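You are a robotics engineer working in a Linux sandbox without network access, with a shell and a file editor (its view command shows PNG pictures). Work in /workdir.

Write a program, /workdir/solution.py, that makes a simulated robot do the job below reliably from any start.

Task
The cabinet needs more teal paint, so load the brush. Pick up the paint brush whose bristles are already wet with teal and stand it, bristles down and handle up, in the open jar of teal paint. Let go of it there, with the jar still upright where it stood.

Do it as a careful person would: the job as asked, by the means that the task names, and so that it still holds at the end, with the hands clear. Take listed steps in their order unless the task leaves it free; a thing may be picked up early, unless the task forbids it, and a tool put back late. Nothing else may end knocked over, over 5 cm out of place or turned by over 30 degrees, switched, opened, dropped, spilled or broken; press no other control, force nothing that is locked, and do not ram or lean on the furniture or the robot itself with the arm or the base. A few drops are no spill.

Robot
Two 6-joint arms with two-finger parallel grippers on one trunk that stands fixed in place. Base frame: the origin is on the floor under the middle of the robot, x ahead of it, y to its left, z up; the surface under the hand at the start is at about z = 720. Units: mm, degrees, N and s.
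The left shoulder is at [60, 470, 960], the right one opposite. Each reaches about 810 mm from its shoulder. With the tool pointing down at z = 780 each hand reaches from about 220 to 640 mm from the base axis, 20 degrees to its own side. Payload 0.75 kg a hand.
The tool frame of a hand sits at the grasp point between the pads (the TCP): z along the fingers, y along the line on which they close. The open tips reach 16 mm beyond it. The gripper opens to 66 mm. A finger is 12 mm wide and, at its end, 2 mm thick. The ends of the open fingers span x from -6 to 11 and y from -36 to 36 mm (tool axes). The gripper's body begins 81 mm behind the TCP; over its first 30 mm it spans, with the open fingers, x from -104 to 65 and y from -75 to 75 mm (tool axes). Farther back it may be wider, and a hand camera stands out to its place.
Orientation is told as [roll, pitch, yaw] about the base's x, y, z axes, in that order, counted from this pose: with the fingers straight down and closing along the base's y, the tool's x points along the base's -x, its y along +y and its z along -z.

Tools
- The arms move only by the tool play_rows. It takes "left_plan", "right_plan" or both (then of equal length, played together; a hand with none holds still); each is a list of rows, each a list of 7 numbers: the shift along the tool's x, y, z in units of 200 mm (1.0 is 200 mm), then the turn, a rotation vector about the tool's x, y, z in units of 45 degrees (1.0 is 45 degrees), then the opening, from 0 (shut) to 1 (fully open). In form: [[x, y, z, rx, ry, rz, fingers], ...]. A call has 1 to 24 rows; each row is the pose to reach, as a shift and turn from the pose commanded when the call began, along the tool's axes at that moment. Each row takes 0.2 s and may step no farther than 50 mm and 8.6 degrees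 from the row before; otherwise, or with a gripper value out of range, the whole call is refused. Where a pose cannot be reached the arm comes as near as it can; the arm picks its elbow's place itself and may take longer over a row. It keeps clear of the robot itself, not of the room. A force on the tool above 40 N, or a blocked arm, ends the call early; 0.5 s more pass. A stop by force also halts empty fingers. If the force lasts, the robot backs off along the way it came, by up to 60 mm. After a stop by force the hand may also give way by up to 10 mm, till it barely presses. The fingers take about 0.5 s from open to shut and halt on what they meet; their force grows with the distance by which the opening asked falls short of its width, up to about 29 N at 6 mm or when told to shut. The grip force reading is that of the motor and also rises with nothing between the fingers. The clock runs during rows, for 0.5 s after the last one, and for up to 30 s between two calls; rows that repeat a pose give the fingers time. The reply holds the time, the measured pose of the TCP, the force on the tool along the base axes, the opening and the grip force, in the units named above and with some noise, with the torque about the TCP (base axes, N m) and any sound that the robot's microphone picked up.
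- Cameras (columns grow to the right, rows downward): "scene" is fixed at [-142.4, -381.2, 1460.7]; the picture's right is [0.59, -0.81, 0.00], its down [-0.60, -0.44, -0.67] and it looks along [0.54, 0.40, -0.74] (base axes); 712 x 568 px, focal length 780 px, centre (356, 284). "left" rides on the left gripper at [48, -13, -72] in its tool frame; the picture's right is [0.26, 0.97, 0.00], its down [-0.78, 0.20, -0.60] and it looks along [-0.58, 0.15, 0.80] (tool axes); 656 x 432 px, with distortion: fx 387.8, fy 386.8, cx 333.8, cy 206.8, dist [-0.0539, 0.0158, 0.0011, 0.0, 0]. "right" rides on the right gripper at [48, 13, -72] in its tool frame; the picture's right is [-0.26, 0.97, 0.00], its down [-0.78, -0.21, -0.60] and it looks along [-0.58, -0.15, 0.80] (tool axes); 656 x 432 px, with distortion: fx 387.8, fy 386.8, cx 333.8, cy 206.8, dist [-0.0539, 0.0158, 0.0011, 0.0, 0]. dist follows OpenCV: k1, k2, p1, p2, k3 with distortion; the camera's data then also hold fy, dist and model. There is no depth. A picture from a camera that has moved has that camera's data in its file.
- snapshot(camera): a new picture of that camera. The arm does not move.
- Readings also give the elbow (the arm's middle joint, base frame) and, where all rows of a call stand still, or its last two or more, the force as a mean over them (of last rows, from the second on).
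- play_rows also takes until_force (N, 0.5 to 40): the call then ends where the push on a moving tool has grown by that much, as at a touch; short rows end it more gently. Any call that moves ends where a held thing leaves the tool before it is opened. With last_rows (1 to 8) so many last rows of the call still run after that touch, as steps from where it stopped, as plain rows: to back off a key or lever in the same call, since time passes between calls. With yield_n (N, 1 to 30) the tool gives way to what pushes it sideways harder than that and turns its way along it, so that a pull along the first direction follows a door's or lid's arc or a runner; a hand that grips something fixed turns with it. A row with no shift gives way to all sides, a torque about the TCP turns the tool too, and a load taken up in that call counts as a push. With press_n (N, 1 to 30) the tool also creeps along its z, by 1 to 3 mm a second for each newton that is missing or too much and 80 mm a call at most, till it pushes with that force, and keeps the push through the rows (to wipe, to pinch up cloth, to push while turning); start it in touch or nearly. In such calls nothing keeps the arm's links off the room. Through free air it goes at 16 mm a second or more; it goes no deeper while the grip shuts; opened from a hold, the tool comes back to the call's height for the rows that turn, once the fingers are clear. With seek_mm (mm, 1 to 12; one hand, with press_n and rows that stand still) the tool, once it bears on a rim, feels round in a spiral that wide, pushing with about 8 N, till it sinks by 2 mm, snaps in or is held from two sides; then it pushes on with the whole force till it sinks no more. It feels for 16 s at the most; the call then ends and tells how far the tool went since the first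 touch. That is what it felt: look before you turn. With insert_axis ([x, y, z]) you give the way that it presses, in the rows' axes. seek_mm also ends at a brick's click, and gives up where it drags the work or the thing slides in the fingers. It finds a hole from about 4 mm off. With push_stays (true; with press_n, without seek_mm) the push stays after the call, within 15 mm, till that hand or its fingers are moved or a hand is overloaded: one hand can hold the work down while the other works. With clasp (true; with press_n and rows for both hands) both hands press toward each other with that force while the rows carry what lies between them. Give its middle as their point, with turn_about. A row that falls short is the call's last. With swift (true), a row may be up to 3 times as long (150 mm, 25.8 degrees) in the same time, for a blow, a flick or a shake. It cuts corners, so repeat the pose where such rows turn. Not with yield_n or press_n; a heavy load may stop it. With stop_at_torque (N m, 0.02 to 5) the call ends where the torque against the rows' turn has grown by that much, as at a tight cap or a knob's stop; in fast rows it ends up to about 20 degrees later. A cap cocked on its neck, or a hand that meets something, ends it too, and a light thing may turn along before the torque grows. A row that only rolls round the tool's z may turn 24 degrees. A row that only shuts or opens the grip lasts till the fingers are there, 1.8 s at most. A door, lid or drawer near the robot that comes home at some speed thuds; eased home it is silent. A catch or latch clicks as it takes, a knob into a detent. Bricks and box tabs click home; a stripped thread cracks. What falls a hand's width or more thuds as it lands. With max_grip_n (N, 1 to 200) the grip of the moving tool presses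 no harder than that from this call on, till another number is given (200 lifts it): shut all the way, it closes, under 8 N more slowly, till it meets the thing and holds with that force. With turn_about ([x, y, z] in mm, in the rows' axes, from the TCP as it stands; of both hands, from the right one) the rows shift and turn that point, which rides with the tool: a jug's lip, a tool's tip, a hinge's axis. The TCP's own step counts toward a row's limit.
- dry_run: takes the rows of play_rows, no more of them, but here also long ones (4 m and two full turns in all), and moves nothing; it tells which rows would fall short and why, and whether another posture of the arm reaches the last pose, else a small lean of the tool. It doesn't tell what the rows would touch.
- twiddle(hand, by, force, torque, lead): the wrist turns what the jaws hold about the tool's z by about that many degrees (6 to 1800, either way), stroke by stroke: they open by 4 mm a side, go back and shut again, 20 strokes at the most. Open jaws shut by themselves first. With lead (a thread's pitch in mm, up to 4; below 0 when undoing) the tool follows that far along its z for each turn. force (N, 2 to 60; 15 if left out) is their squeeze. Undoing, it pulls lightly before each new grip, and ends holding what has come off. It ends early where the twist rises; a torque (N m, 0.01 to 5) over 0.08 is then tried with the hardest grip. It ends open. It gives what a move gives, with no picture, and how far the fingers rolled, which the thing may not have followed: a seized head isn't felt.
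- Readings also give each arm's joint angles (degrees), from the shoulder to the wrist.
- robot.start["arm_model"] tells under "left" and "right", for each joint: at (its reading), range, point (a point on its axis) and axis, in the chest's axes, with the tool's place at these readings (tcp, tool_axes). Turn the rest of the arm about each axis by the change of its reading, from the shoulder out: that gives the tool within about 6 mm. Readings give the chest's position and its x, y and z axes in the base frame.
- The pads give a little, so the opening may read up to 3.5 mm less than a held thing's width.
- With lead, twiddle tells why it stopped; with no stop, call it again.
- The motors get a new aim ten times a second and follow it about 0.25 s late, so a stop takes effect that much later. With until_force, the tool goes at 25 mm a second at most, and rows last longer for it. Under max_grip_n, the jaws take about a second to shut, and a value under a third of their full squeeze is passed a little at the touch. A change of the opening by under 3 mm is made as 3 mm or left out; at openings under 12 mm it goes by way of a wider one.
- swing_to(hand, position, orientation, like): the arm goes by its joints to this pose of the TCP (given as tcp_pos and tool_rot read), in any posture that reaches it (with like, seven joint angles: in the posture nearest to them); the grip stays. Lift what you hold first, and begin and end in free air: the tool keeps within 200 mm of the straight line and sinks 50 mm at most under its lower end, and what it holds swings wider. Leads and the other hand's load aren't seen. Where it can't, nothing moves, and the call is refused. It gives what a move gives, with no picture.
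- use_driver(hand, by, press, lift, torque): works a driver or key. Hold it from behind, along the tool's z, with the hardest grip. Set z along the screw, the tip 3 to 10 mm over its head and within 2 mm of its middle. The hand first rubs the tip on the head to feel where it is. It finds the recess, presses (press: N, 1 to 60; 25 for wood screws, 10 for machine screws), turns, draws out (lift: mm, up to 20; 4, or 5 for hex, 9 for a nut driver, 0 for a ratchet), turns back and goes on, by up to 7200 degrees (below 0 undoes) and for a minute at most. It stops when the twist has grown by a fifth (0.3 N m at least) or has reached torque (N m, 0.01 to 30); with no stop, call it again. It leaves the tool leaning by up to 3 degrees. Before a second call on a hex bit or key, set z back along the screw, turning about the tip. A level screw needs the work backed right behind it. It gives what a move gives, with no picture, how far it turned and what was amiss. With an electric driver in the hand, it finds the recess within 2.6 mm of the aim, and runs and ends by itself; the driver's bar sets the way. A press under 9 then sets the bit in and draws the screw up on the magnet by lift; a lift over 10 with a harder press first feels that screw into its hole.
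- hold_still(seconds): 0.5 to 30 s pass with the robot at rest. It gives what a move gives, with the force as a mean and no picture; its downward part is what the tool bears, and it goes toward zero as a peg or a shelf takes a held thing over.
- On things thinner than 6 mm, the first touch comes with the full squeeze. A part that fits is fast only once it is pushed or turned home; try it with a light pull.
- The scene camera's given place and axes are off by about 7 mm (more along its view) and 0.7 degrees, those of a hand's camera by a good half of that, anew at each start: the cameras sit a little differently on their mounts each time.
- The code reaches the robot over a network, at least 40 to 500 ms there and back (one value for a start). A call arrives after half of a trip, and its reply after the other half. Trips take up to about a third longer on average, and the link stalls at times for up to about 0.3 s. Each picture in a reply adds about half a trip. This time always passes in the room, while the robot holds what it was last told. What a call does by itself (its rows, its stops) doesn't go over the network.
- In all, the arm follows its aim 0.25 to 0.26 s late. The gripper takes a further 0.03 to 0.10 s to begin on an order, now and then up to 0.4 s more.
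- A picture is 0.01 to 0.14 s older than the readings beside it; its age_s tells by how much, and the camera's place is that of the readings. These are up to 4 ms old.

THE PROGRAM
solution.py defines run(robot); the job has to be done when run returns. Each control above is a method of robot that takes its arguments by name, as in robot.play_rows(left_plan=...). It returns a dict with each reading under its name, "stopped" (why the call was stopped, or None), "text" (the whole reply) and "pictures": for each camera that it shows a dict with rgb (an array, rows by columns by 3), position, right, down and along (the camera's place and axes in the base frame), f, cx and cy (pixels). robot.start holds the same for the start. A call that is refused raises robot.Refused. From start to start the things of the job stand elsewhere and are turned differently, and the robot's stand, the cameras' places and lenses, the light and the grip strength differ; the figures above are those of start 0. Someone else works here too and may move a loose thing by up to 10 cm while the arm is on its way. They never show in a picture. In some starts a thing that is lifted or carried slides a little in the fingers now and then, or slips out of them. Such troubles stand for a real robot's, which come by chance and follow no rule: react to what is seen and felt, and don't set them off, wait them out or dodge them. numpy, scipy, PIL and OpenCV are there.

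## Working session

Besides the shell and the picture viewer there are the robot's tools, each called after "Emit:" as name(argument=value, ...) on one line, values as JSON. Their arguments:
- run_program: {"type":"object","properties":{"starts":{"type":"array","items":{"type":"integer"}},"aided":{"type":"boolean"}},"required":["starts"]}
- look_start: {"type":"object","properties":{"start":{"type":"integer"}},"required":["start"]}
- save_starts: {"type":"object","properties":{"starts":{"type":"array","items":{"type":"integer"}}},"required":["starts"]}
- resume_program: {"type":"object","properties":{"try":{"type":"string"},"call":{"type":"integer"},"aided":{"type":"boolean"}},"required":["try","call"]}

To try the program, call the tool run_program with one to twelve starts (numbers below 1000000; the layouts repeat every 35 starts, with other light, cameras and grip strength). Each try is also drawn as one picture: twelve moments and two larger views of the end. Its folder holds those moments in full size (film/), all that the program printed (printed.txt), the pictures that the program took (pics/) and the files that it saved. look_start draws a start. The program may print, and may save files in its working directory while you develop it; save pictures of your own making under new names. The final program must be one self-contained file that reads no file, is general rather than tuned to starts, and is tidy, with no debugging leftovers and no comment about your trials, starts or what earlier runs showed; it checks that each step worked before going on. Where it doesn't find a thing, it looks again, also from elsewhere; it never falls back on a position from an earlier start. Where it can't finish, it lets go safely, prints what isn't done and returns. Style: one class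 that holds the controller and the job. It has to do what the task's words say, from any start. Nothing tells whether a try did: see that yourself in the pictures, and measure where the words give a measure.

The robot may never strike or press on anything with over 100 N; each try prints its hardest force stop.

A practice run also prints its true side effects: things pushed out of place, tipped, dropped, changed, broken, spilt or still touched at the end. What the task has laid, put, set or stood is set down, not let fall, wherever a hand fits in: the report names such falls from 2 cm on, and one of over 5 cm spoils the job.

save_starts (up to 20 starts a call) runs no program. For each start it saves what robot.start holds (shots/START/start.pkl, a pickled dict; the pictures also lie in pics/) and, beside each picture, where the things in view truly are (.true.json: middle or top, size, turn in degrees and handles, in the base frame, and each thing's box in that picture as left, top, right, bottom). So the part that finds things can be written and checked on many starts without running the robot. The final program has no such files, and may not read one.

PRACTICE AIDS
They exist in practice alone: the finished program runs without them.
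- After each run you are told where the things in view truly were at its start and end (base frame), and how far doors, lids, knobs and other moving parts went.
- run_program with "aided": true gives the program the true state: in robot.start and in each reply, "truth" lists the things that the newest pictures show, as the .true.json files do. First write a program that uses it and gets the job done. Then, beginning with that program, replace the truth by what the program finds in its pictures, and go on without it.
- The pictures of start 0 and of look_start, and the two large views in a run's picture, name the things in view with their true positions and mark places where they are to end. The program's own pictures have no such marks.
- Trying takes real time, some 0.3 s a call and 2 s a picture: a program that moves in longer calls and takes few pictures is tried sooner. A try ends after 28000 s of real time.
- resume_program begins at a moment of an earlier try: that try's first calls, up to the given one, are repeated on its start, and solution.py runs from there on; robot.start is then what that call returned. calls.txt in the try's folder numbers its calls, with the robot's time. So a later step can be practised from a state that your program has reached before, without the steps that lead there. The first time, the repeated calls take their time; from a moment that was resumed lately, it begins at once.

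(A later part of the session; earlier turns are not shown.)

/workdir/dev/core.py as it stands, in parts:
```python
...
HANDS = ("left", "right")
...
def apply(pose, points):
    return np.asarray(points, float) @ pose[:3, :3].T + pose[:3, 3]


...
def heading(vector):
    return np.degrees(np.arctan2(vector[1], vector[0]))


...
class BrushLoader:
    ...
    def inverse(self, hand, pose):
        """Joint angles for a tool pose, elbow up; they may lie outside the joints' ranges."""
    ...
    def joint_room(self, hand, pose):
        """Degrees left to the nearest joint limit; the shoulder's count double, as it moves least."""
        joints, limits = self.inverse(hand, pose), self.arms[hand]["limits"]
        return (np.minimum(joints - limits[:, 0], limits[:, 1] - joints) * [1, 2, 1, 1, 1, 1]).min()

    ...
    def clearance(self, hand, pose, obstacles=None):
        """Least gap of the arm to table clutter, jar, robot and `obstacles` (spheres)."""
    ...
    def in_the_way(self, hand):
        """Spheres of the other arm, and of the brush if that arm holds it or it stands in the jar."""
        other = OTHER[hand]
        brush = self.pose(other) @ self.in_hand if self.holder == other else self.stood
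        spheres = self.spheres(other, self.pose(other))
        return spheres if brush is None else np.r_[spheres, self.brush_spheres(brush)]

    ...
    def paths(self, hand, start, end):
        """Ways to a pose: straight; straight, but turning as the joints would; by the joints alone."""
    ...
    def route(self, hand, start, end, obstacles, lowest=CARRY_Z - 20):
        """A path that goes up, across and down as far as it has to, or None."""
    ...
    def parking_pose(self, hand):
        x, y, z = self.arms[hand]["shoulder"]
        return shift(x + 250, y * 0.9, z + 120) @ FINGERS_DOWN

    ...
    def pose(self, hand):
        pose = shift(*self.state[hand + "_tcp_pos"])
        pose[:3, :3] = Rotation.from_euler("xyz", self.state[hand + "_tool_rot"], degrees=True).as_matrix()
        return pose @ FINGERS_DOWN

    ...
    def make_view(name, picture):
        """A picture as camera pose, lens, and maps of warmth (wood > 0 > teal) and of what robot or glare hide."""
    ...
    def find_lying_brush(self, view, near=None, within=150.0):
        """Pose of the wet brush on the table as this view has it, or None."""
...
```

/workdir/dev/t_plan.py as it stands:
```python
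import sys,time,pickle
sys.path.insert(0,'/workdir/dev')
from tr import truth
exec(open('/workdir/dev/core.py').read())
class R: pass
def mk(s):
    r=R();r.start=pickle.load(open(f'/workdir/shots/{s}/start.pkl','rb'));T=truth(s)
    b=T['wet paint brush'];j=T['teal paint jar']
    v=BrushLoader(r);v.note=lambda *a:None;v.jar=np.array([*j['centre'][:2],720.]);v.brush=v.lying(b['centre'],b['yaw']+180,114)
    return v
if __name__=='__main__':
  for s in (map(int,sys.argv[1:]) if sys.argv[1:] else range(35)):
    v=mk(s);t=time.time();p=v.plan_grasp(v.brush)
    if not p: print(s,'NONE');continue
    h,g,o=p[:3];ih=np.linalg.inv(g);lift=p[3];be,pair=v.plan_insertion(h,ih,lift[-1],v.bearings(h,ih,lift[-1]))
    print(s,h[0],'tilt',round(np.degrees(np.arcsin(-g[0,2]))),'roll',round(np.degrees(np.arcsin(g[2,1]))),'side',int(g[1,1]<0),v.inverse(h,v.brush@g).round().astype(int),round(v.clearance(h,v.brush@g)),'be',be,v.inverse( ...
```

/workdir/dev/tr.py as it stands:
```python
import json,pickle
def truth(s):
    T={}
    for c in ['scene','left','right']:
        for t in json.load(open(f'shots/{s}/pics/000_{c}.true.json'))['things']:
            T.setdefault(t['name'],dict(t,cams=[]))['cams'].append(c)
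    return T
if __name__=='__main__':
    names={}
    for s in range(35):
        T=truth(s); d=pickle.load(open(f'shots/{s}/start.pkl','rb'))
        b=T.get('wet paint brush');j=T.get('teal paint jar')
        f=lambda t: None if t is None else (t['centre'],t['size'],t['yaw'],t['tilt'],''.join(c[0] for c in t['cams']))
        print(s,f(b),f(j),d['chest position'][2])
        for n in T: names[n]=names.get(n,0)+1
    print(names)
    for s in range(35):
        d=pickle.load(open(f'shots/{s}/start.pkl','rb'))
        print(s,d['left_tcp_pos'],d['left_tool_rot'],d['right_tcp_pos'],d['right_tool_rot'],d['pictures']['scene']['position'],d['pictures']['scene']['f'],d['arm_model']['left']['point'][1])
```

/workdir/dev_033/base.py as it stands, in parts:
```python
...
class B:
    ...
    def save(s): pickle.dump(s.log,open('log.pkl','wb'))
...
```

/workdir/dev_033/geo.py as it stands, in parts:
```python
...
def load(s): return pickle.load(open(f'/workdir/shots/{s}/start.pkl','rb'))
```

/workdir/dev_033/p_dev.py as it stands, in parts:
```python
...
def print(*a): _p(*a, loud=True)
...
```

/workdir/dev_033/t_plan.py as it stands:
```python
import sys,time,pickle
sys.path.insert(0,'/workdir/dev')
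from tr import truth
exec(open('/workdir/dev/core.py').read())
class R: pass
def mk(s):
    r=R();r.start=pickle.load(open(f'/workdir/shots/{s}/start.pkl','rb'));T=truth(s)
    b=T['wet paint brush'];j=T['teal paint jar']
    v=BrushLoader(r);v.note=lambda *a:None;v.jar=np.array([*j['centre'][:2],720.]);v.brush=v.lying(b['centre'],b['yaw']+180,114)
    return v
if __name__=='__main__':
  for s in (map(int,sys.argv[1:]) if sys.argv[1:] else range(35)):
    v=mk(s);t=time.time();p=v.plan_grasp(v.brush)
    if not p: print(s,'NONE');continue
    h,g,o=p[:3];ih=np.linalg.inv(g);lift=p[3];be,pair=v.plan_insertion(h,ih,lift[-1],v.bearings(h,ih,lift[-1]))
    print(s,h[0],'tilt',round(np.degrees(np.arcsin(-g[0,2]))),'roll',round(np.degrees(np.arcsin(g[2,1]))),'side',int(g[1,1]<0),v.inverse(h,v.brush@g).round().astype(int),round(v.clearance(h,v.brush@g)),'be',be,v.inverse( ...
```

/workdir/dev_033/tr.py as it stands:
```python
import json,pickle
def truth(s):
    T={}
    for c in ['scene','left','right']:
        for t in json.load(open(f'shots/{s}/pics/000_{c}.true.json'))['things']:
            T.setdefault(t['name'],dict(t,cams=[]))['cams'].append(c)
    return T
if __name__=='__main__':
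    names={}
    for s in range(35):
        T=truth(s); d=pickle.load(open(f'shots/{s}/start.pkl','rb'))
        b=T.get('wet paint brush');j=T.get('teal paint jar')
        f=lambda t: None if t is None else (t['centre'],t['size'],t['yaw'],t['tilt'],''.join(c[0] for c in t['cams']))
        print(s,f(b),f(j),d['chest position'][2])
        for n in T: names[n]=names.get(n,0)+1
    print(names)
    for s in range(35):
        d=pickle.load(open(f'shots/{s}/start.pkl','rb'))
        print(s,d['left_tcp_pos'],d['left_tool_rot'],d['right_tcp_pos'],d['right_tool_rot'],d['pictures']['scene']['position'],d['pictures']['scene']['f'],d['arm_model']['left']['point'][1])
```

```bash
cd /workdir && cat > dev/t_moved.py <<'E'
import sys,glob,json,os
sys.path.insert(0,'/workdir/dev')
from t_plan import *
from PIL import Image
v=mk(0)
for d in sorted(glob.glob(f'runs/{sys.argv[1]}_*')):
    if 'not under' not in open(d+'/printed.txt').read(): continue
    out=[]
    for f in sorted(glob.glob(d+'/pics/*_scene.png'))[1:6]:
        p=json.load(open(f[:-4]+'.json')); p['rgb']=np.array(Image.open(f).convert('RGB'))
        b=v.find_lying_brush(dict(v.make_view('scene',p),index=0))
        out.append(os.path.basename(f)[:3]+':'+('-' if b is None else '%d,%d,%d'%(*apply(b,[114,0,0])[:2],heading(b[:3,0]))))
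    print(d[-4:],*out)
E
python3 dev/t_moved.py 040
cat > dev/ends.py <<'E'
import sys,glob
from PIL import Image, ImageDraw
ds=sorted(glob.glob(f'runs/{sys.argv[1]}_*'))
o=Image.new('RGB',(4*330,((len(ds)+3)//4)*264))
for i,d in enumerate(ds):
    m=Image.open(sorted(glob.glob(d+'/film/*.png'))[-1]).convert('RGB').resize((330,264)); ImageDraw.Draw(m).text((4,4),d.split('start')[1],fill='yellow')
    o.paste(m,((i%4)*330,(i//4)*264))
o.save('/tmp/ends.png')
E
python3 dev/ends.py 040
```

```text
3070 001:- 005:- 018:- 032:394,-14,-151 036:393,-15,-151
3106 001:252,171,114 006:252,171,114 017:322,117,120 021:324,115,120 042:-
3178 001:417,125,39 006:417,125,38 016:495,101,49 020:496,101,49 039:-
3250 001:483,218,-12 006:484,218,-12 017:453,181,-4 021:454,180,-4 040:-
3286 001:288,136,-108 006:- 017:332,169,-109 021:332,169,-110 040:-
3394 001:364,110,22 006:364,109,22 017:389,166,12 021:390,166,12 041:-
3430 001:366,-5,-150 009:365,-5,-150 021:310,-23,-146 025:310,-23,-146 044:-
```

View /tmp/ends.png

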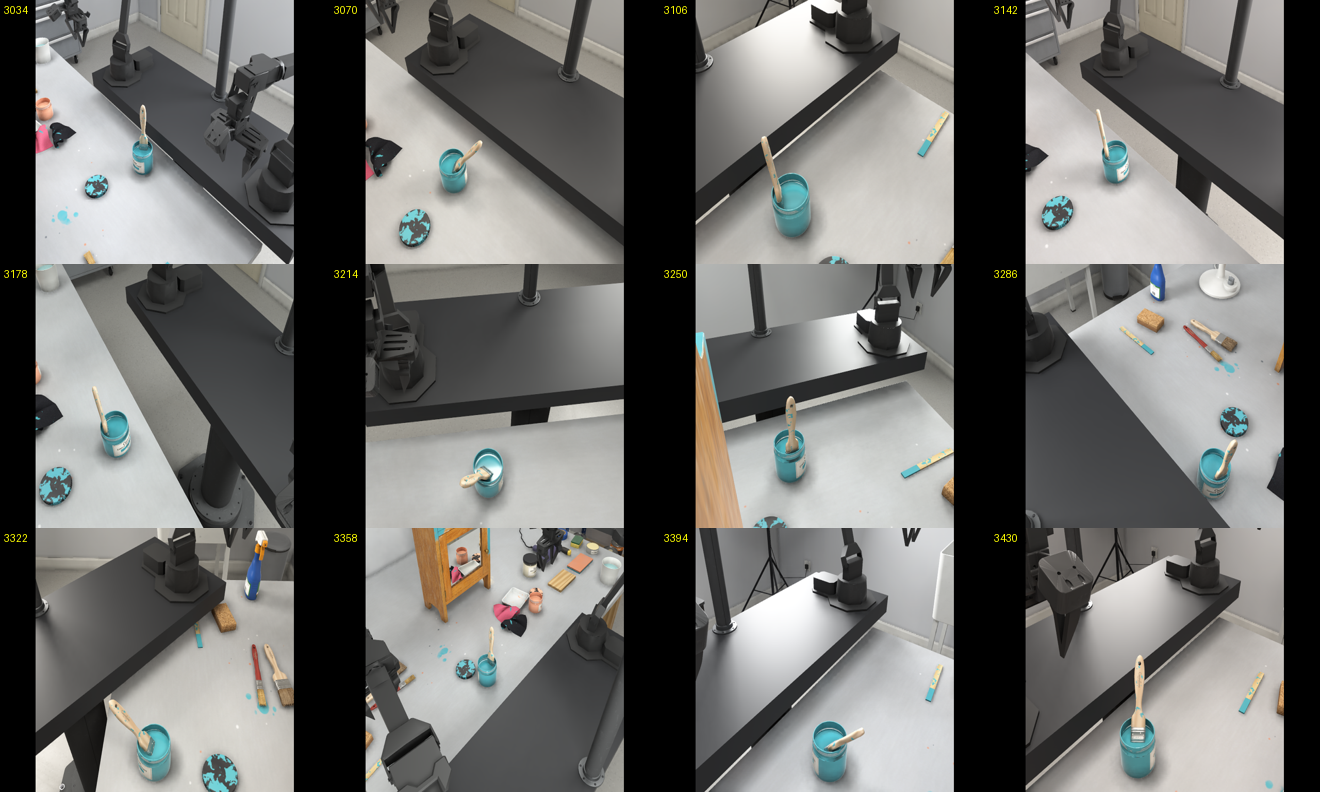

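Emit:
run_program(starts=[3466,3502,3538,3574,3610,3646,3682,3718,3754,3790,3826,3862])

```text
start 3466: the program ran to its end; ended at 120 s after 89 calls; force stops 0; side effects: none; picture: runs/041_start3466/film.png
truly, at the start (base frame, mm): wet paint brush middle [324.0, 95.0, 727.0], turned 123.0 degrees; teal paint jar middle [394.0, -77.0, 764.0], turned 88.0 degrees; used stir stick middle [440.0, 308.0, 722.0], turned -85.0 degrees; teal paint jar lid middle [475.0, -197.0, 727.0], turned -90.0 degrees; sanding block middle [550.0, 338.0, 735.0], turned -75.0 degrees; black rag middle [470.0, -357.0, 734.0], its own corners [[495.0, -351.0, 721.0], [501.0, -296.0, 721.0], [393.0, -324.0, 721.0], [474.0, -455.0, 721.0]], 42% lying open; narrow paint brush middle [642.0, 110.0, 725.0], turned -94.0 degrees; water mister trigger middle [690.0, 469.0, 900.0], turned to -0.0 degrees (shut 0.0, open 20.0)
truly, at the end (base frame, mm): wet paint brush middle [387.0, -117.0, 822.0], turned 79.0 degrees; teal paint jar middle [394.0, -80.0, 764.0], turned 90.0 degrees; coral paint jar middle [459.0, -539.0, 754.0], turned -50.0 degrees; black rag middle [470.0, -357.0, 734.0], its own corners [[495.0, -351.0, 721.0], [501.0, -296.0, 721.0], [393.0, -324.0, 721.0], [474.0, -455.0, 721.0]], 42% lying open; used stir stick middle [440.0, 308.0, 722.0], turned -85.0 degrees; sanding block middle [550.0, 338.0, 735.0], turned -75.0 degrees; pink rag middle [555.0, -398.0, 734.0], its own corners [[552.0, -424.0, 721.0], [498.0, -435.0, 721.0], [516.0, -324.0, 721.0], [654.0, -393.0, 721.0]], 42% lying open
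truly, parts that move: water mister trigger turns from 0 (shut) to 20 (open) degrees: -0 at the start, -0 to -0 on the way, -0 at the end; mirror door turns from 0 (shut) to 120 (open) degrees: 0 at the start, 0 to 0 on the way, 0 at the end
Setback: the brush is not under the hand.
Done: the brush stands in the jar.

start 3502: the program ran to its end; ended at 70 s after 53 calls; force stops 0; side effects: none; picture: runs/041_start3502/film.png
truly, at the start (base frame, mm): wet paint brush middle [306.0, 146.0, 727.0], turned 142.0 degrees; teal paint jar middle [374.0, -73.0, 764.0], turned 87.0 degrees; teal paint jar lid middle [475.0, -205.0, 727.0], turned -90.0 degrees; used stir stick middle [440.0, 300.0, 722.0], turned -85.0 degrees; sanding block middle [550.0, 330.0, 735.0], turned -75.0 degrees; water mister trigger middle [690.0, 369.0, 900.0], turned to -0.0 degrees (shut 0.0, open 20.0); narrow paint brush middle [642.0, 102.0, 725.0], turned -94.0 degrees; water mister middle [690.0, 400.0, 832.0], turned 90.0 degrees
truly, at the end (base frame, mm): wet paint brush middle [337.0, -52.0, 825.0], turned -31.0 degrees; teal paint jar middle [373.0, -73.0, 764.0], turned 88.0 degrees; black rag middle [470.0, -457.0, 734.0], its own corners [[495.0, -451.0, 721.0], [501.0, -396.0, 721.0], [393.0, -424.0, 721.0], [474.0, -555.0, 721.0]], 42% lying open; used stir stick middle [440.0, 300.0, 722.0], turned -85.0 degrees; coral paint jar middle [459.0, -639.0, 754.0], turned -50.0 degrees; sanding block middle [550.0, 330.0, 735.0], turned -75.0 degrees; pink rag middle [556.0, -498.0, 734.0], its own corners [[552.0, -523.0, 721.0], [498.0, -535.0, 721.0], [516.0, -424.0, 721.0], [654.0, -493.0, 721.0]], 42% lying open
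truly, parts that move: water mister trigger turns from 0 (shut) to 20 (open) degrees: -0 at the start, -0 to -0 on the way, -0 at the end; mirror door turns from 0 (shut) to 120 (open) degrees: 0 at the start, 0 to 0 on the way, 0 at the end
Done: the brush stands in the jar.

start 3538: the program ran to its end; ended at 75 s after 56 calls; force stops 0; side effects: none; picture: runs/041_start3538/film.png
truly, at the start (base frame, mm): wet paint brush middle [405.0, 143.0, 727.0], turned -50.0 degrees; teal paint jar middle [271.0, -41.0, 764.0], turned -125.0 degrees; teal paint jar lid middle [481.0, -125.0, 727.0], turned -90.0 degrees; used stir stick middle [446.0, 380.0, 722.0], turned -85.0 degrees; sanding block middle [556.0, 410.0, 735.0], turned -75.0 degrees; narrow paint brush middle [648.0, 182.0, 725.0], turned -94.0 degrees
truly, at the end (base frame, mm): wet paint brush middle [244.0, -70.0, 823.0], turned 47.0 degrees; teal paint jar middle [271.0, -41.0, 764.0], turned -125.0 degrees; black rag middle [520.0, -407.0, 734.0], its own corners [[545.0, -401.0, 721.0], [551.0, -346.0, 721.0], [443.0, -374.0, 721.0], [524.0, -505.0, 721.0]], 42% lying open; coral paint jar middle [509.0, -589.0, 754.0], turned -50.0 degrees
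truly, parts that move: mirror door turns from 0 (shut) to 120 (open) degrees: 0 at the start, 0 to 0 on the way, 0 at the end
Done: the brush stands in the jar.

start 3574: the program ran to its end; ended at 87 s after 60 calls; force stops 0; side effects: none; picture: runs/041_start3574/film.png
truly, at the start (base frame, mm): wet paint brush middle [365.0, 156.0, 727.0], turned -57.0 degrees; teal paint jar middle [392.0, -134.0, 764.0], turned -9.0 degrees; teal paint jar lid middle [538.0, -75.0, 727.0], turned -90.0 degrees
truly, at the end (base frame, mm): wet paint brush middle [418.0, -148.0, 838.0], turned 151.0 degrees; teal paint jar middle [392.0, -134.0, 764.0], turned -9.0 degrees; used stir stick middle [503.0, 430.0, 722.0], turned -85.0 degrees
Done: the brush stands in the jar.

start 3610: the program ran to its end; ended at 73 s after 55 calls; force stops 0; side effects: none; picture: runs/041_start3610/film.png
truly, at the start (base frame, mm): wet paint brush middle [322.0, 49.0, 727.0], turned 91.0 degrees; teal paint jar middle [440.0, -98.0, 764.0], turned -86.0 degrees; teal paint jar lid middle [564.0, -75.0, 727.0], turned -90.0 degrees
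truly, at the end (base frame, mm): wet paint brush middle [467.0, -113.0, 838.0], turned 152.0 degrees; teal paint jar middle [440.0, -98.0, 764.0], turned -85.0 degrees
Done: the brush stands in the jar.

start 3646: the program ran to its end; ended at 145 s after 106 calls; force stops 0; side effects: none; picture: runs/041_start3646/film.png
truly, at the start (base frame, mm): wet paint brush middle [306.0, 210.0, 727.0], turned -24.0 degrees; teal paint jar middle [250.0, -113.0, 764.0], turned 8.0 degrees; teal paint jar lid middle [476.0, -175.0, 727.0], turned -90.0 degrees; used stir stick middle [441.0, 330.0, 722.0], turned -85.0 degrees
truly, at the end (base frame, mm): wet paint brush middle [242.0, -141.0, 838.0], turned 65.0 degrees; teal paint jar middle [251.0, -115.0, 764.0], turned 7.0 degrees; used stir stick middle [441.0, 330.0, 722.0], turned -85.0 degrees; black rag middle [520.0, -457.0, 734.0], its own corners [[545.0, -451.0, 721.0], [551.0, -396.0, 721.0], [443.0, -424.0, 721.0], [524.0, -555.0, 721.0]], 42% lying open; sanding block middle [551.0, 360.0, 735.0], turned -75.0 degrees; coral paint jar middle [509.0, -639.0, 754.0], turned -50.0 degrees
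Setback: the brush is not under the hand.
Setback: the brush slipped out of the fingers.
Done: the brush stands in the jar.

start 3682: the program ran to its end; ended at 100 s after 68 calls; force stops 0; side effects: none; picture: runs/041_start3682/film.png
truly, at the start (base frame, mm): wet paint brush middle [323.0, 68.0, 727.0], turned -170.0 degrees; teal paint jar middle [410.0, -93.0, 764.0], turned 5.0 degrees; teal paint jar lid middle [575.0, -114.0, 727.0], turned -90.0 degrees; black rag middle [570.0, -307.0, 734.0], its own corners [[595.0, -301.0, 721.0], [601.0, -246.0, 721.0], [493.0, -274.0, 721.0], [574.0, -405.0, 721.0]], 42% lying open; used stir stick middle [540.0, 391.0, 722.0], turned -85.0 degrees
truly, at the end (base frame, mm): wet paint brush middle [436.0, -105.0, 838.0], turned 151.0 degrees; teal paint jar middle [410.0, -93.0, 764.0], turned 5.0 degrees; coral paint jar middle [559.0, -489.0, 754.0], turned -50.0 degrees; used stir stick middle [540.0, 391.0, 722.0], turned -85.0 degrees
truly, parts that move: mirror door turns from 0 (shut) to 120 (open) degrees: 0 at the start, 0 to 0 on the way, 0 at the end
Done: the brush stands in the jar.

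start 3718: the program ran to its end; ended at 91 s after 62 calls; force stops 0; side effects: none; picture: runs/041_start3718/film.png
truly, at the start (base frame, mm): wet paint brush middle [396.0, 118.0, 727.0], turned 50.0 degrees; teal paint jar middle [345.0, -63.0, 764.0], turned 66.0 degrees; teal paint jar lid middle [475.0, -66.0, 727.0], turned -90.0 degrees; black rag middle [470.0, -407.0, 734.0], its own corners [[495.0, -401.0, 721.0], [501.0, -346.0, 721.0], [393.0, -374.0, 721.0], [474.0, -505.0, 721.0]], 42% lying open
truly, at the end (base frame, mm): wet paint brush middle [329.0, -99.0, 822.0], turned 66.0 degrees; teal paint jar middle [345.0, -63.0, 764.0], turned 66.0 degrees; black rag middle [470.0, -407.0, 734.0], its own corners [[495.0, -401.0, 721.0], [501.0, -346.0, 721.0], [393.0, -374.0, 721.0], [474.0, -505.0, 721.0]], 42% lying open; coral paint jar middle [459.0, -589.0, 754.0], turned -50.0 degrees; pink rag middle [556.0, -448.0, 734.0], its own corners [[552.0, -473.0, 721.0], [498.0, -485.0, 721.0], [516.0, -374.0, 721.0], [654.0, -443.0, 721.0]], 42% lying open
truly, parts that move: water mister trigger turns from 0 (shut) to 20 (open) degrees: -0 at the start, -0 to -0 on the way, -0 at the end
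Done: the brush stands in the jar.

start 3754: the program ran to its end; ended at 92 s after 63 calls; force stops 0; side effects: none; picture: runs/041_start3754/film.png
truly, at the start (base frame, mm): wet paint brush middle [306.0, 227.0, 727.0], turned -96.0 degrees; teal paint jar middle [370.0, -106.0, 764.0], turned -3.0 degrees; used stir stick middle [490.0, 340.0, 722.0], turned -85.0 degrees; teal paint jar lid middle [525.0, -165.0, 727.0], turned -90.0 degrees; sanding block middle [600.0, 370.0, 735.0], turned -75.0 degrees; narrow paint brush middle [692.0, 142.0, 725.0], turned -94.0 degrees; water mister trigger middle [740.0, 419.0, 900.0], turned to -0.0 degrees (shut 0.0, open 20.0)
truly, at the end (base frame, mm): wet paint brush middle [396.0, -136.0, 824.0], turned 130.0 degrees; teal paint jar middle [370.0, -105.0, 764.0], turned -3.0 degrees; black rag middle [520.0, -407.0, 734.0], its own corners [[545.0, -401.0, 721.0], [551.0, -346.0, 721.0], [443.0, -374.0, 721.0], [524.0, -505.0, 721.0]], 42% lying open; used stir stick middle [490.0, 340.0, 722.0], turned -85.0 degrees; coral paint jar middle [509.0, -589.0, 754.0], turned -50.0 degrees
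truly, parts that move: water mister trigger turns from 0 (shut) to 20 (open) degrees: -0 at the start, -0 to -0 on the way, -0 at the end; mirror door turns from 0 (shut) to 120 (open) degrees: 0 at the start, 0 to 0 on the way, 0 at the end
Done: the brush stands in the jar.

start 3790: the program ran to its end; ended at 75 s after 57 calls; force stops 0; side effects: none; picture: runs/041_start3790/film.png
truly, at the start (base frame, mm): wet paint brush middle [301.0, 206.0, 727.0], turned -64.0 degrees; teal paint jar middle [250.0, -83.0, 764.0], turned -79.0 degrees; teal paint jar lid middle [389.0, -75.0, 727.0], turned -90.0 degrees; narrow paint brush middle [556.0, 232.0, 725.0], turned -94.0 degrees; used stir stick middle [354.0, 430.0, 722.0], turned -85.0 degrees; sanding block middle [464.0, 460.0, 735.0], turned -75.0 degrees; wide paint brush middle [625.0, 232.0, 728.0], turned -82.0 degrees; black rag middle [520.0, -357.0, 734.0], its own corners [[545.0, -351.0, 721.0], [551.0, -296.0, 721.0], [443.0, -324.0, 721.0], [524.0, -455.0, 721.0]], 42% lying open
truly, at the end (base frame, mm): wet paint brush middle [240.0, -116.0, 817.0], turned 72.0 degrees; teal paint jar middle [251.0, -82.0, 764.0], turned -79.0 degrees; used stir stick middle [354.0, 430.0, 722.0], turned -85.0 degrees; coral paint jar middle [509.0, -539.0, 754.0], turned -50.0 degrees; black rag middle [520.0, -357.0, 734.0], its own corners [[545.0, -351.0, 721.0], [551.0, -296.0, 721.0], [443.0, -324.0, 721.0], [524.0, -455.0, 721.0]], 42% lying open
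truly, parts that move: mirror door turns from 0 (shut) to 120 (open) degrees: 0 at the start, 0 to 0 on the way, 0 at the end
Done: the brush stands in the jar.

start 3826: the program ran to its end; ended at 80 s after 43 calls; force stops 0; side effects: none; picture: runs/041_start3826/film.png
truly, at the start (base frame, mm): wet paint brush middle [426.0, -104.0, 727.0], turned -165.0 degrees; teal paint jar middle [358.0, -286.0, 764.0], turned 23.0 degrees; black rag middle [520.0, -457.0, 734.0], its own corners [[545.0, -451.0, 721.0], [551.0, -396.0, 721.0], [443.0, -424.0, 721.0], [524.0, -555.0, 721.0]], 42% lying open; coral paint jar middle [509.0, -639.0, 754.0], turned -50.0 degrees; used stir stick middle [490.0, 221.0, 722.0], turned -85.0 degrees; teal paint jar lid middle [525.0, -284.0, 727.0], turned -90.0 degrees; pink rag middle [606.0, -498.0, 734.0], its own corners [[602.0, -523.0, 721.0], [548.0, -535.0, 721.0], [566.0, -424.0, 721.0], [704.0, -493.0, 721.0]], 42% lying open
truly, at the end (base frame, mm): wet paint brush middle [426.0, -104.0, 727.0], turned -165.0 degrees; teal paint jar middle [358.0, -286.0, 764.0], turned 23.0 degrees; black rag middle [520.0, -457.0, 734.0], its own corners [[545.0, -451.0, 721.0], [551.0, -396.0, 721.0], [443.0, -424.0, 721.0], [524.0, -555.0, 721.0]], 42% lying open; used stir stick middle [490.0, 221.0, 722.0], turned -85.0 degrees; teal paint jar lid middle [525.0, -284.0, 727.0], turned -90.0 degrees; coral paint jar middle [509.0, -639.0, 754.0], turned -50.0 degrees
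Setback: there is no clear way for the left arm.
Setback: there is no clear way for the left arm.
Setback: there is no clear way for the left arm.
Setback: there is no clear way for the left arm.
Setback: there is no clear way for the left arm.
Setback: there is no clear way for the left arm.
Setback: there is no clear way for the left arm.
Setback: there is no clear way for the left arm.
Setback: there is no clear way for the left arm.
Setback: there is no clear way for the left arm.
Setback: there is no clear way for the left arm.
Setback: there is no clear way for the left arm.
Setback: there is no clear way for the left arm.
Setback: there is no clear way for the left arm.
Setback: there is no clear way for the left arm.
Setback: there is no clear way for the left arm.
Setback: there is no clear way for the left arm.
Setback: there is no clear way for the left arm.
Setback: there is no clear way for the left arm.
Setback: there is no clear way for the left arm.
Setback: there is no clear way for the left arm.
Setback: there is no clear way for the left arm.
Setback: there is no clear way for the left arm.
Setback: there is no clear way for the left arm.
Setback: there is no clear way for the left arm.
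Setback: there is no clear way for the left arm.
Setback: there is no clear way for the left arm.
Setback: there is no clear way for the left arm.
Setback: there is no clear way for the left arm.
Not done: the brush is not seen standing in the jar.

start 3862: the program ran to its end; ended at 86 s after 66 calls; force stops 0; side effects: none; picture: runs/041_start3862/film.png
truly, at the start (base frame, mm): wet paint brush middle [288.0, 182.0, 727.0], turned 89.0 degrees; teal paint jar middle [258.0, -71.0, 764.0], turned 125.0 degrees; teal paint jar lid middle [383.0, -125.0, 727.0], turned -90.0 degrees; narrow paint brush middle [550.0, 182.0, 725.0], turned -94.0 degrees; used stir stick middle [348.0, 380.0, 722.0], turned -85.0 degrees; wide paint brush middle [619.0, 182.0, 728.0], turned -82.0 degrees
truly, at the end (base frame, mm): wet paint brush middle [236.0, -94.0, 838.0], turned 46.0 degrees; teal paint jar middle [257.0, -72.0, 764.0], turned 126.0 degrees; black rag middle [520.0, -407.0, 734.0], its own corners [[545.0, -401.0, 721.0], [551.0, -346.0, 721.0], [443.0, -374.0, 721.0], [524.0, -505.0, 721.0]], 42% lying open; coral paint jar middle [509.0, -589.0, 754.0], turned -50.0 degrees
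Done: the brush stands in the jar.
```

Emit:
save_starts(starts=[3826])

```text
shots/3826: start.pkl, pics/000_scene.true.json, pics/000_right.true.json, pics/000_left.true.json
```

```bash
cd /workdir && head -12 runs/041_start3826/calls.txt; python3 -c "
from PIL import Image
import glob
fs=sorted(glob.glob('runs/041_start3826/film/*.png'))
ims=[Image.open(f).convert('RGB').resize((440,350)) for f in (fs[0],fs[-1],'runs/041_start3826/pics/000_scene.png')]
o=Image.new('RGB',(1320,350))
for i,m in enumerate(ims): o.paste(m,(i*440,0))
o.save('/tmp/v.png')"
```

```text
1 0.1 s snapshot
2 2.8 s play_rows
3 4.0 s play_rows
4 5.2 s play_rows
5 5.4 s snapshot
6 8.3 s play_rows
7 9.6 s play_rows
8 10.0 s snapshot
9 13.1 s play_rows
10 14.3 s play_rows
11 14.8 s snapshot
12 17.6 s play_rows
```

View /tmp/v.png

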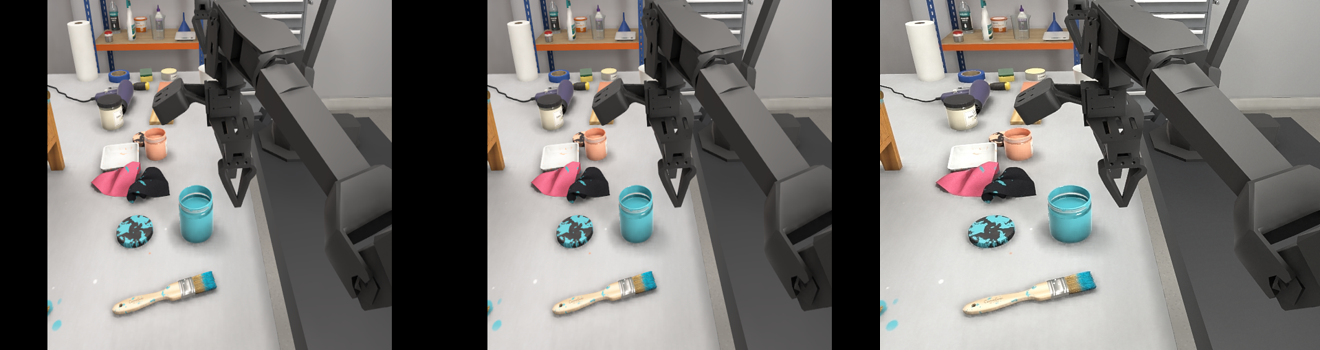

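```bash
cd /workdir && cat > /tmp/b.py <<'E'
import sys,pickle
sys.path.insert(0,'/workdir/dev')
from t_plan import *
np.set_printoptions(precision=1,suppress=True,linewidth=200)
v=mk(3826)
for h in HANDS:
    p=v.pose(h); ob=v.in_the_way(h)
    print(h,p[:3,3],v.state[h+'_tool_rot'],v.inverse(h,p),v.state[h+'_joint angles'],'room',v.joint_room(h,p),'clr',v.clearance(h,p),v.clearance(h,p,ob),'route',v.route(h,p,v.parking_pose(h),ob) is not None, v.parking_pose(h)[:3,3])
    for path in v.paths(h,p,v.parking_pose(h)):
        print('   ',np.array([v.clearance(h,q,ob) for q in path]),np.array([v.joint_room(h,q) for q in path]).min())
import glob
for d in sorted(glob.glob('shots/*')):
    s=pickle.load(open(d+'/start.pkl','rb')); print(d,s['left_tcp_pos'],s['left_tool_rot'],s['right_tcp_pos'],s['right_tool_rot'])
E
python3 /tmp/b.py
```

```text
left [286.7 -38.6 991.1] [0.8, 0.3, -0.1] [999. 999. 999. 999. 999. 999.] [66.0, 54.4, 0.0, 15.2, 0.0, 111.2, 65.9] room -1858.0 clr 96.89999999999998 96.89999999999998 route False [ 310.   423.2 1079.9]
    [96.9 96.9 96.9 96.9 96.9 96.9 96.9 96.9 96.9 96.9 96.9 96.9 96.9 96.9 96.9 96.9 96.9 96.9 96.9] 18.236607706248456
    [ 96.4  89.7  85.9  83.9  68.3  60.1  59.6  65.9  78.   94.3  96.9  96.9  96.9  96.9  96.9  96.9  96.9  96.9  96.9  96.9  96.9  96.9  96.9  96.9  96.9  96.9  96.9  96.9  96.9  96.9  96.9  96.9  96.9
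  96.9  96.9  96.9  96.9  96.9  96.9  96.9  96.9  96.9  96.9  96.9  96.9  96.9  96.9  96.9  96.9  96.9  96.9  96.9  96.9  96.9  96.9  57.7  18.1 -14.3   2.5  35.5  34.9  45.6  66.5  95.9  96.9  96.9
  96.9  96.9  96.9  96.9  96.9  96.9  96.9  96.9  96.9  96.9  96.9  96.9  96.9  96.9  96.9  96.9  96.9  96.9  96.9  96.9  96.9  96.9  96.9  96.9  96.9  96.9  96.9  96.9  96.9  96.9  96.9  96.9  96.9
  96.9  96.9  96.9  96.9  96.9  96.9  96.9  96.9  96.9  96.9  96.9  96.9  96.9  96.9  96.9  96.9  96.9  96.9  96.9  96.9  96.9  96.9  96.9  96.9  96.9  96.9  96.9  96.9  96.9  96.9  96.9  96.9  96.9
  96.9  96.9  57.8  34.8  54.4  56.2  64.2  83.1  91.6  96.9  96.9  96.9  96.9  96.9  96.9  96.9  96.9  96.9  96.9  96.9  96.9  96.9  96.9  96.9  96.9  96.9  96.9  96.9  96.9  96.9  96.9  96.9  96.9
  96.9  96.9  96.9  96.9  96.9  96.9  96.9  96.9  96.9  96.9  96.9  96.9  96.9  96.9  96.9  96.9  96.9  96.9  96.9  96.9  96.9  96.9  96.9  90.2  81.5  66.9  54.5  49.6  51.5  58.4  64.2  71.8  84.7
  96.9  96.9  96.9  96.9  96.9  96.9] -1858.0
    [ -85.  -105.1 -120.2 -129.  -153.3 -169.5 -177.5 -177.2 -169.3 -154.7 -134.4 -109.8  -82.1  -52.8  -52.1  -60.3  -68.5  -82.3  -93.  -113.8  -91.2  -75.3  -76.9  -77.9  -82.   -82.6  -71.8  -56.5
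  -79.1 -101.2 -120.4 -135.6 -146.2 -151.7 -151.8 -158.5 -162.  -158.  -149.5 -138.1 -122.4  -97.6  -84.2  -59.7  -21.9   -6.    72.8   96.9   96.9   96.9   89.    94.1   93.1   96.9   96.9   96.9
   96.9   96.9   96.9   22.7  -54.  -130.1 -214.  -274.8 -305.9 -307.2 -289.2 -263.4 -217.  -160.3 -104.3  -53.3  -34.   -59.2 -106.2 -163.1 -207.6 -240.5 -265.8 -280.4 -304.7 -321.3 -327.1 -322.5
 -308.1 -285.1 -254.8 -218.7 -178.4 -135.3  -93.5 -112.7 -122.5 -123.  -114.9  -99.5  -78.3  -53.4  -28.3  -47.4  -66.5  -85.2 -100.5  -97.8  -88.1 -102.   -93.2  -84.5  -64.3  -42.   -42.   -40.
  -40.   -40.   -40.   -40.   -42.   -40.   -29.   -29.    23.6   47.3   77.7   96.9   96.9   96.9   96.9   96.9   96.9   96.9   96.9   96.9   96.9   96.9   84.1   17.6  -55.7 -135.3 -198.3 -247.7
 -280.2 -284.3 -266.  -238.2 -189.3 -134.3  -74.6  -16.7  -59.4 -131.2 -191.5 -253.  -307.3 -348.4 -380.4 -399.9 -423.6 -437.8 -439.1 -428.  -405.6 -373.1 -332.2 -284.5 -231.7 -216.4 -247.9 -267.7
 -275.4 -271.1 -255.6 -230.2 -196.8 -157.4 -114.7  -70.9  -28.4   -0.6   22.9   15.2   -6.1  -27.9  -50.1  -72.6  -94.5 -105.   -86.2  -66.2  -54.2  -45.1  -37.7  -37.   -34.8  -22.2   -0.7   27.1
   39.1   49.3   52.6   64.6   88.4   96.9   96.9   96.9] -1858.0
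right [ 327.5 -451.2 1076.8] [-0.1, 0.3, 0.1] [  4.  -28.4 116.   -0.1  92.7   3.9] [4.0, -16.9, 0.0, 104.6, 0.0, 92.7, 3.9] room 33.32194984971328 clr 96.89999999999998 96.89999999999998 route True [ 310.  -422.8 1079.9]
    [96.9 96.9] 32.68682061014495
    [96.9 96.9] 32.68682061014495
    [96.9 96.9] 32.68682061014495
shots/0 [353.3, 11.7, 991.3] [0.7, 0.6, -0.1] [339.4, -244.4, 1069.2] [-0.4, 0.5, -0.1]
shots/1 [365.7, 202.9, 994.3] [0.3, 0.5, 0.0] [332.5, -122.8, 993.4] [-0.6, 0.3, 0.1]
shots/10 [353.3, 224.4, 1079.7] [0.3, 0.5, -0.1] [351.3, -43.5, 992.5] [-0.7, 0.4, 0.0]
shots/11 [395.5, 470.6, 1036.7] [0.0, 0.6, -0.1] [311.0, -323.6, 1073.0] [-0.2, 0.4, 0.1]
shots/12 [381.2, 282.1, 1087.3] [0.4, 0.6, 0.0] [351.0, -46.6, 1013.1] [-0.7, 0.5, 0.1]
shots/13 [288.2, 206.9, 1117.8] [0.5, 0.4, 0.0] [338.5, -104.8, 992.8] [-0.6, 0.4, 0.1]
shots/14 [308.9, 174.1, 1080.7] [0.6, 0.5, -0.1] [325.7, -138.3, 1017.5] [-0.5, 0.5, -0.1]
shots/15 [392.0, 395.2, 1090.2] [0.0, 0.5, -0.1] [288.9, 21.0, 991.6] [-0.7, 0.4, 0.1]
shots/16 [342.6, 239.3, 1045.6] [0.3, 0.5, 0.0] [341.5, -93.3, 993.9] [-0.5, 0.2, 0.0]
shots/17 [334.3, 117.2, 1019.4] [0.6, 0.5, -0.1] [369.2, -196.3, 1020.6] [-0.4, 0.5, 0.1]
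shots/18 [321.5, 149.1, 1063.8] [0.6, 0.5, -0.1] [337.9, -104.4, 992.6] [-0.7, 0.5, 0.0]
shots/19 [287.8, -35.8, 991.7] [0.8, 0.3, -0.1] [343.3, -334.7, 1103.7] [-0.3, 0.4, 0.0]
shots/2 [343.9, 238.8, 1099.0] [0.5, 0.4, -0.1] [332.9, -119.8, 1017.0] [-0.6, 0.4, 0.0]
shots/20 [353.4, 25.4, 1021.8] [0.8, 0.5, -0.1] [388.4, -372.3, 1124.6] [-0.2, 0.5, 0.0]
shots/21 [405.9, 391.6, 1052.2] [0.2, 0.5, -0.1] [284.5, -56.1, 1050.5] [-0.7, 0.2, -0.1]
shots/22 [271.5, 102.3, 1072.2] [0.6, 0.4, 0.0] [326.9, -136.6, 1061.6] [-0.6, 0.4, 0.0]
shots/23 [353.5, 17.8, 991.5] [0.7, 0.5, -0.1] [415.3, -373.2, 1057.2] [-0.1, 0.5, 0.1]
shots/24 [338.6, 246.3, 1084.5] [0.4, 0.3, -0.1] [281.9, -67.5, 1063.7] [-0.7, 0.4, 0.0]
shots/25 [332.0, 123.8, 994.1] [0.5, 0.4, -0.1] [265.2, -118.0, 1091.5] [-0.6, 0.3, 0.0]
shots/26 [302.9, 183.3, 1088.0] [0.5, 0.5, -0.1] [284.3, -56.9, 1054.7] [-0.6, 0.2, 0.0]
shots/27 [269.9, 106.9, 1073.3] [0.6, 0.3, 0.0] [269.9, -106.0, 1074.0] [-0.5, 0.3, 0.1]
shots/28 [326.9, 136.1, 1014.1] [0.6, 0.5, -0.1] [269.9, -105.7, 1076.5] [-0.6, 0.3, 0.1]
shots/29 [352.7, 31.5, 992.4] [0.7, 0.4, -0.1] [418.6, -305.0, 1035.0] [-0.2, 0.6, 0.1]
shots/3 [361.3, 211.1, 1058.0] [0.4, 0.5, -0.1] [348.0, -63.5, 1017.7] [-0.7, 0.6, 0.1]
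shots/30 [312.0, 279.7, 1124.8] [0.3, 0.5, 0.0] [289.2, -22.0, 1035.5] [-0.7, 0.3, 0.1]
shots/31 [333.6, 117.7, 993.4] [0.6, 0.4, -0.1] [365.5, -204.1, 1038.6] [-0.4, 0.4, 0.0]
shots/32 [424.9, 340.2, 1043.8] [0.1, 0.6, 0.0] [289.1, 16.2, 991.7] [-0.8, 0.4, 0.1]
shots/33 [349.0, 230.0, 1036.5] [0.4, 0.7, -0.1] [344.0, -81.7, 992.6] [-0.7, 0.5, 0.1]
shots/34 [329.5, 130.9, 1056.0] [0.4, 0.3, -0.2] [328.4, -132.0, 1047.1] [-0.5, 0.5, 0.1]
shots/3826 [286.7, -38.6, 991.1] [0.8, 0.3, -0.1] [327.5, -451.2, 1076.8] [-0.1, 0.3, 0.1]
shots/4 [273.5, 97.1, 1066.6] [0.7, 0.4, -0.1] [315.7, -160.9, 1071.2] [-0.5, 0.4, 0.0]
shots/5 [335.3, 114.4, 1031.0] [0.7, 0.5, -0.1] [375.1, -184.7, 994.2] [-0.4, 0.5, 0.1]
shots/6 [291.5, 202.4, 1122.1] [0.4, 0.2, 0.0] [283.8, -58.1, 1055.1] [-0.6, 0.3, 0.0]
shots/7 [380.7, 173.8, 994.1] [0.5, 0.5, -0.1] [367.1, -200.1, 1046.5] [-0.4, 0.4, 0.0]
shots/8 [361.4, 211.1, 1030.4] [0.5, 0.4, -0.1] [278.1, -81.1, 1066.5] [-0.5, 0.4, 0.1]
shots/9 [290.1, 204.3, 1118.7] [0.5, 0.4, -0.1] [285.5, -51.6, 1068.7] [-0.7, 0.4, 0.0]
```

Emit:
save_starts(starts=[5016,5051,5086,5121,5156,5024,5059,5094,5129,5020,5055,5090,5037,5072,5107,5026,5061,5005,5040,5075])

```text
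shots/5016: start.pkl, pics/000_scene.true.json, pics/000_right.true.json, pics/000_left.true.json
shots/5051: start.pkl, pics/000_scene.true.json, pics/000_right.true.json, pics/000_left.true.json
shots/5086: start.pkl, pics/000_scene.true.json, pics/000_right.true.json, pics/000_left.true.json
shots/5121: start.pkl, pics/000_scene.true.json, pics/000_right.true.json, pics/000_left.true.json
shots/5156: start.pkl, pics/000_scene.true.json, pics/000_right.true.json, pics/000_left.true.json
shots/5024: start.pkl, pics/000_scene.true.json, pics/000_right.true.json, pics/000_left.true.json
shots/5059: start.pkl, pics/000_scene.true.json, pics/000_right.true.json, pics/000_left.true.json
shots/5094: start.pkl, pics/000_scene.true.json, pics/000_right.true.json, pics/000_left.true.json
shots/5129: start.pkl, pics/000_scene.true.json, pics/000_right.true.json, pics/000_left.true.json
shots/5020: start.pkl, pics/000_scene.true.json, pics/000_right.true.json, pics/000_left.true.json
shots/5055: start.pkl, pics/000_scene.true.json, pics/000_right.true.json, pics/000_left.true.json
shots/5090: start.pkl, pics/000_scene.true.json, pics/000_right.true.json, pics/000_left.true.json
shots/5037: start.pkl, pics/000_scene.true.json, pics/000_right.true.json, pics/000_left.true.json
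shots/5072: start.pkl, pics/000_scene.true.json, pics/000_right.true.json, pics/000_left.true.json
shots/5107: start.pkl, pics/000_scene.true.json, pics/000_right.true.json, pics/000_left.true.json
shots/5026: start.pkl, pics/000_scene.true.json, pics/000_right.true.json, pics/000_left.true.json
shots/5061: start.pkl, pics/000_scene.true.json, pics/000_right.true.json, pics/000_left.true.json
shots/5005: start.pkl, pics/000_scene.true.json, pics/000_right.true.json, pics/000_left.true.json
shots/5040: start.pkl, pics/000_scene.true.json, pics/000_right.true.json, pics/000_left.true.json
shots/5075: start.pkl, pics/000_scene.true.json, pics/000_right.true.json, pics/000_left.true.json
```

Emit:
save_starts(starts=[5028,5063,5034,5069,5025,5060,5191,5226,5164,5199,5125,5142,5006,5008,5013,5015,5017,5029,5031,5035])

```text
shots/5028: start.pkl, pics/000_scene.true.json, pics/000_right.true.json, pics/000_left.true.json
shots/5063: start.pkl, pics/000_scene.true.json, pics/000_right.true.json, pics/000_left.true.json
shots/5034: start.pkl, pics/000_scene.true.json, pics/000_right.true.json, pics/000_left.true.json
shots/5069: start.pkl, pics/000_scene.true.json, pics/000_right.true.json, pics/000_left.true.json
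shots/5025: start.pkl, pics/000_scene.true.json, pics/000_right.true.json, pics/000_left.true.json
shots/5060: start.pkl, pics/000_scene.true.json, pics/000_right.true.json, pics/000_left.true.json
shots/5191: start.pkl, pics/000_scene.true.json, pics/000_right.true.json, pics/000_left.true.json
shots/5226: start.pkl, pics/000_scene.true.json, pics/000_right.true.json, pics/000_left.true.json
shots/5164: start.pkl, pics/000_scene.true.json, pics/000_right.true.json, pics/000_left.true.json
shots/5199: start.pkl, pics/000_scene.true.json, pics/000_right.true.json, pics/000_left.true.json
shots/5125: start.pkl, pics/000_scene.true.json, pics/000_right.true.json, pics/000_left.true.json
shots/5142: start.pkl, pics/000_scene.true.json, pics/000_right.true.json, pics/000_left.true.json
shots/5006: start.pkl, pics/000_scene.true.json, pics/000_right.true.json, pics/000_left.true.json
shots/5008: start.pkl, pics/000_scene.true.json, pics/000_right.true.json, pics/000_left.true.json
shots/5013: start.pkl, pics/000_scene.true.json, pics/000_right.true.json, pics/000_left.true.json
shots/5015: start.pkl, pics/000_scene.true.json, pics/000_right.true.json, pics/000_left.true.json
shots/5017: start.pkl, pics/000_scene.true.json, pics/000_right.true.json, pics/000_left.true.json
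shots/5029: start.pkl, pics/000_scene.true.json, pics/000_right.true.json, pics/000_left.true.json
shots/5031: start.pkl, pics/000_scene.true.json, pics/000_right.true.json, pics/000_left.true.json
shots/5035: start.pkl, pics/000_scene.true.json, pics/000_right.true.json, pics/000_left.true.json
```

```bash
cd /workdir && cat > /tmp/c.py <<'E'
import pickle,glob,numpy as np
np.set_printoptions(precision=2,suppress=True,linewidth=200)
rows=[]
for d in sorted(glob.glob('shots/*')):
    s=pickle.load(open(d+'/start.pkl','rb'))
    for h in ('left','right'):
        m=s['arm_model'][h]; sh,el,wr=np.array(m['point'])[[1,3,5]]; up=el-sh
        lean=np.degrees(np.arctan2(up@np.cross(m['axis'][1],[0,0,1]),up[2]))
        rows.append((int(d[6:]),h,lean-m['at'][1],lean,m['at'][3],s[h+'_tcp_pos'],s[h+'_joint angles']))
print(m['range'],np.array(m['axis']))
print('crank',min(r[2] for r in rows),max(r[2] for r in rows))
for r in sorted(rows,key=lambda r:r[4])[:14]: print(r[0],r[0]%35,r[1],r[5],r[6])
print()
for r in sorted(rows,key=lambda r:r[3])[:8]: print(r[0],r[0]%35,r[1],round(r[3],1),r[5],r[6])
g=[]
for d in glob.glob('shots/*'):
    s=pickle.load(open(d+'/start.pkl','rb')); g.append((round(float(np.linalg.norm(np.subtract(s['left_tcp_pos'],s['right_tcp_pos'])))),d))
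print(sorted(g)[:6])
E
python3 /tmp/c.py
```

```text
[[-175.0, 175.0], [-104.0, 70.0], [0.0, 0.0], [2.0, 178.0], [-175.0, 175.0], [-105.0, 126.0], [-175.0, 175.0]] [[ 0.    0.    1.  ]
 [-0.88  0.47  0.  ]
 [ 0.    0.    0.  ]
 [-0.88  0.47  0.  ]
 [ 0.46  0.86  0.22]
 [-0.88  0.47  0.  ]
 [-0.01 -0.01 -1.  ]]
crank 11.215279272227484 11.24424784599185
5191 11 left [287.3, -38.2, 991.3] [65.9, 55.1, 0.0, 13.8, 0.0, 112.0, 65.8]
3826 11 left [286.7, -38.6, 991.1] [66.0, 54.4, 0.0, 15.2, 0.0, 111.2, 65.9]
5059 19 left [287.4, -37.4, 991.6] [65.9, 53.4, 0.0, 17.1, 0.0, 110.4, 65.7]
5129 19 left [354.4, -0.9, 991.7] [58.0, 52.4, 0.0, 19.0, 0.0, 109.5, 57.9]
19 19 left [287.8, -35.8, 991.7] [65.8, 51.6, 0.0, 20.6, 0.0, 108.6, 65.6]
5125 15 right [289.9, 9.5, 1038.3] [64.4, 45.5, 0.0, 23.0, 0.1, 112.4, 64.3]
5005 0 left [353.8, 2.6, 991.2] [57.8, 49.2, 0.0, 25.2, 0.2, 106.4, 57.6]
5226 11 left [354.4, 3.9, 991.6] [57.8, 48.6, 0.0, 26.4, -0.1, 105.9, 57.6]
5164 19 left [354.4, 4.3, 991.8] [57.7, 48.4, 0.0, 26.8, 0.0, 105.7, 57.6]
5156 11 left [288.5, -27.6, 991.4] [65.4, 46.5, 0.0, 30.3, -0.1, 104.1, 65.2]
5075 0 left [353.7, 7.7, 991.6] [57.5, 46.5, 0.0, 30.5, 0.2, 104.0, 57.4]
5024 19 left [290.0, -3.3, 1035.9] [64.1, 41.3, 0.0, 31.3, 0.0, 108.2, 63.9]
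20 20 left [353.4, 25.4, 1021.8] [56.6, 42.7, 0.0, 31.6, 0.0, 106.7, 56.5]
5063 23 left [354.2, 9.4, 991.2] [57.4, 45.9, 0.0, 31.6, 0.0, 103.4, 57.3]

5086 11 right -13.4 [270.9, -383.8, 1048.4] [22.2, -24.6, 0.0, 116.4, 0.0, 88.5, 22.1]
5024 19 right -13.3 [259.9, -360.9, 1077.1] [28.7, -24.5, 0.0, 110.9, -0.1, 94.0, 28.6]
5051 11 right -11.5 [273.3, -366.6, 1077.0] [25.9, -22.8, 0.0, 109.5, 0.0, 93.6, 25.7]
5199 19 right -7.8 [304.2, -389.5, 1064.9] [18.4, -19.0, 0.0, 108.7, -0.1, 90.7, 18.3]
5121 11 right -7.5 [301.5, -380.3, 1037.5] [20.4, -18.7, 0.0, 113.7, -0.1, 85.5, 20.3]
5059 19 right -6.5 [292.9, -351.8, 1024.2] [27.0, -17.8, 0.0, 115.4, -0.1, 82.8, 26.9]
3826 11 right -5.7 [327.5, -451.2, 1076.8] [4.0, -16.9, 0.0, 104.6, 0.0, 92.7, 3.9]
5142 32 left -4.1 [299.3, 336.3, 1028.6] [29.2, -15.4, 0.0, 112.4, 0.1, 83.4, 29.1]
[(213, 'shots/27'), (230, 'shots/5061'), (243, 'shots/26'), (245, 'shots/22'), (256, 'shots/28'), (261, 'shots/4')]
```

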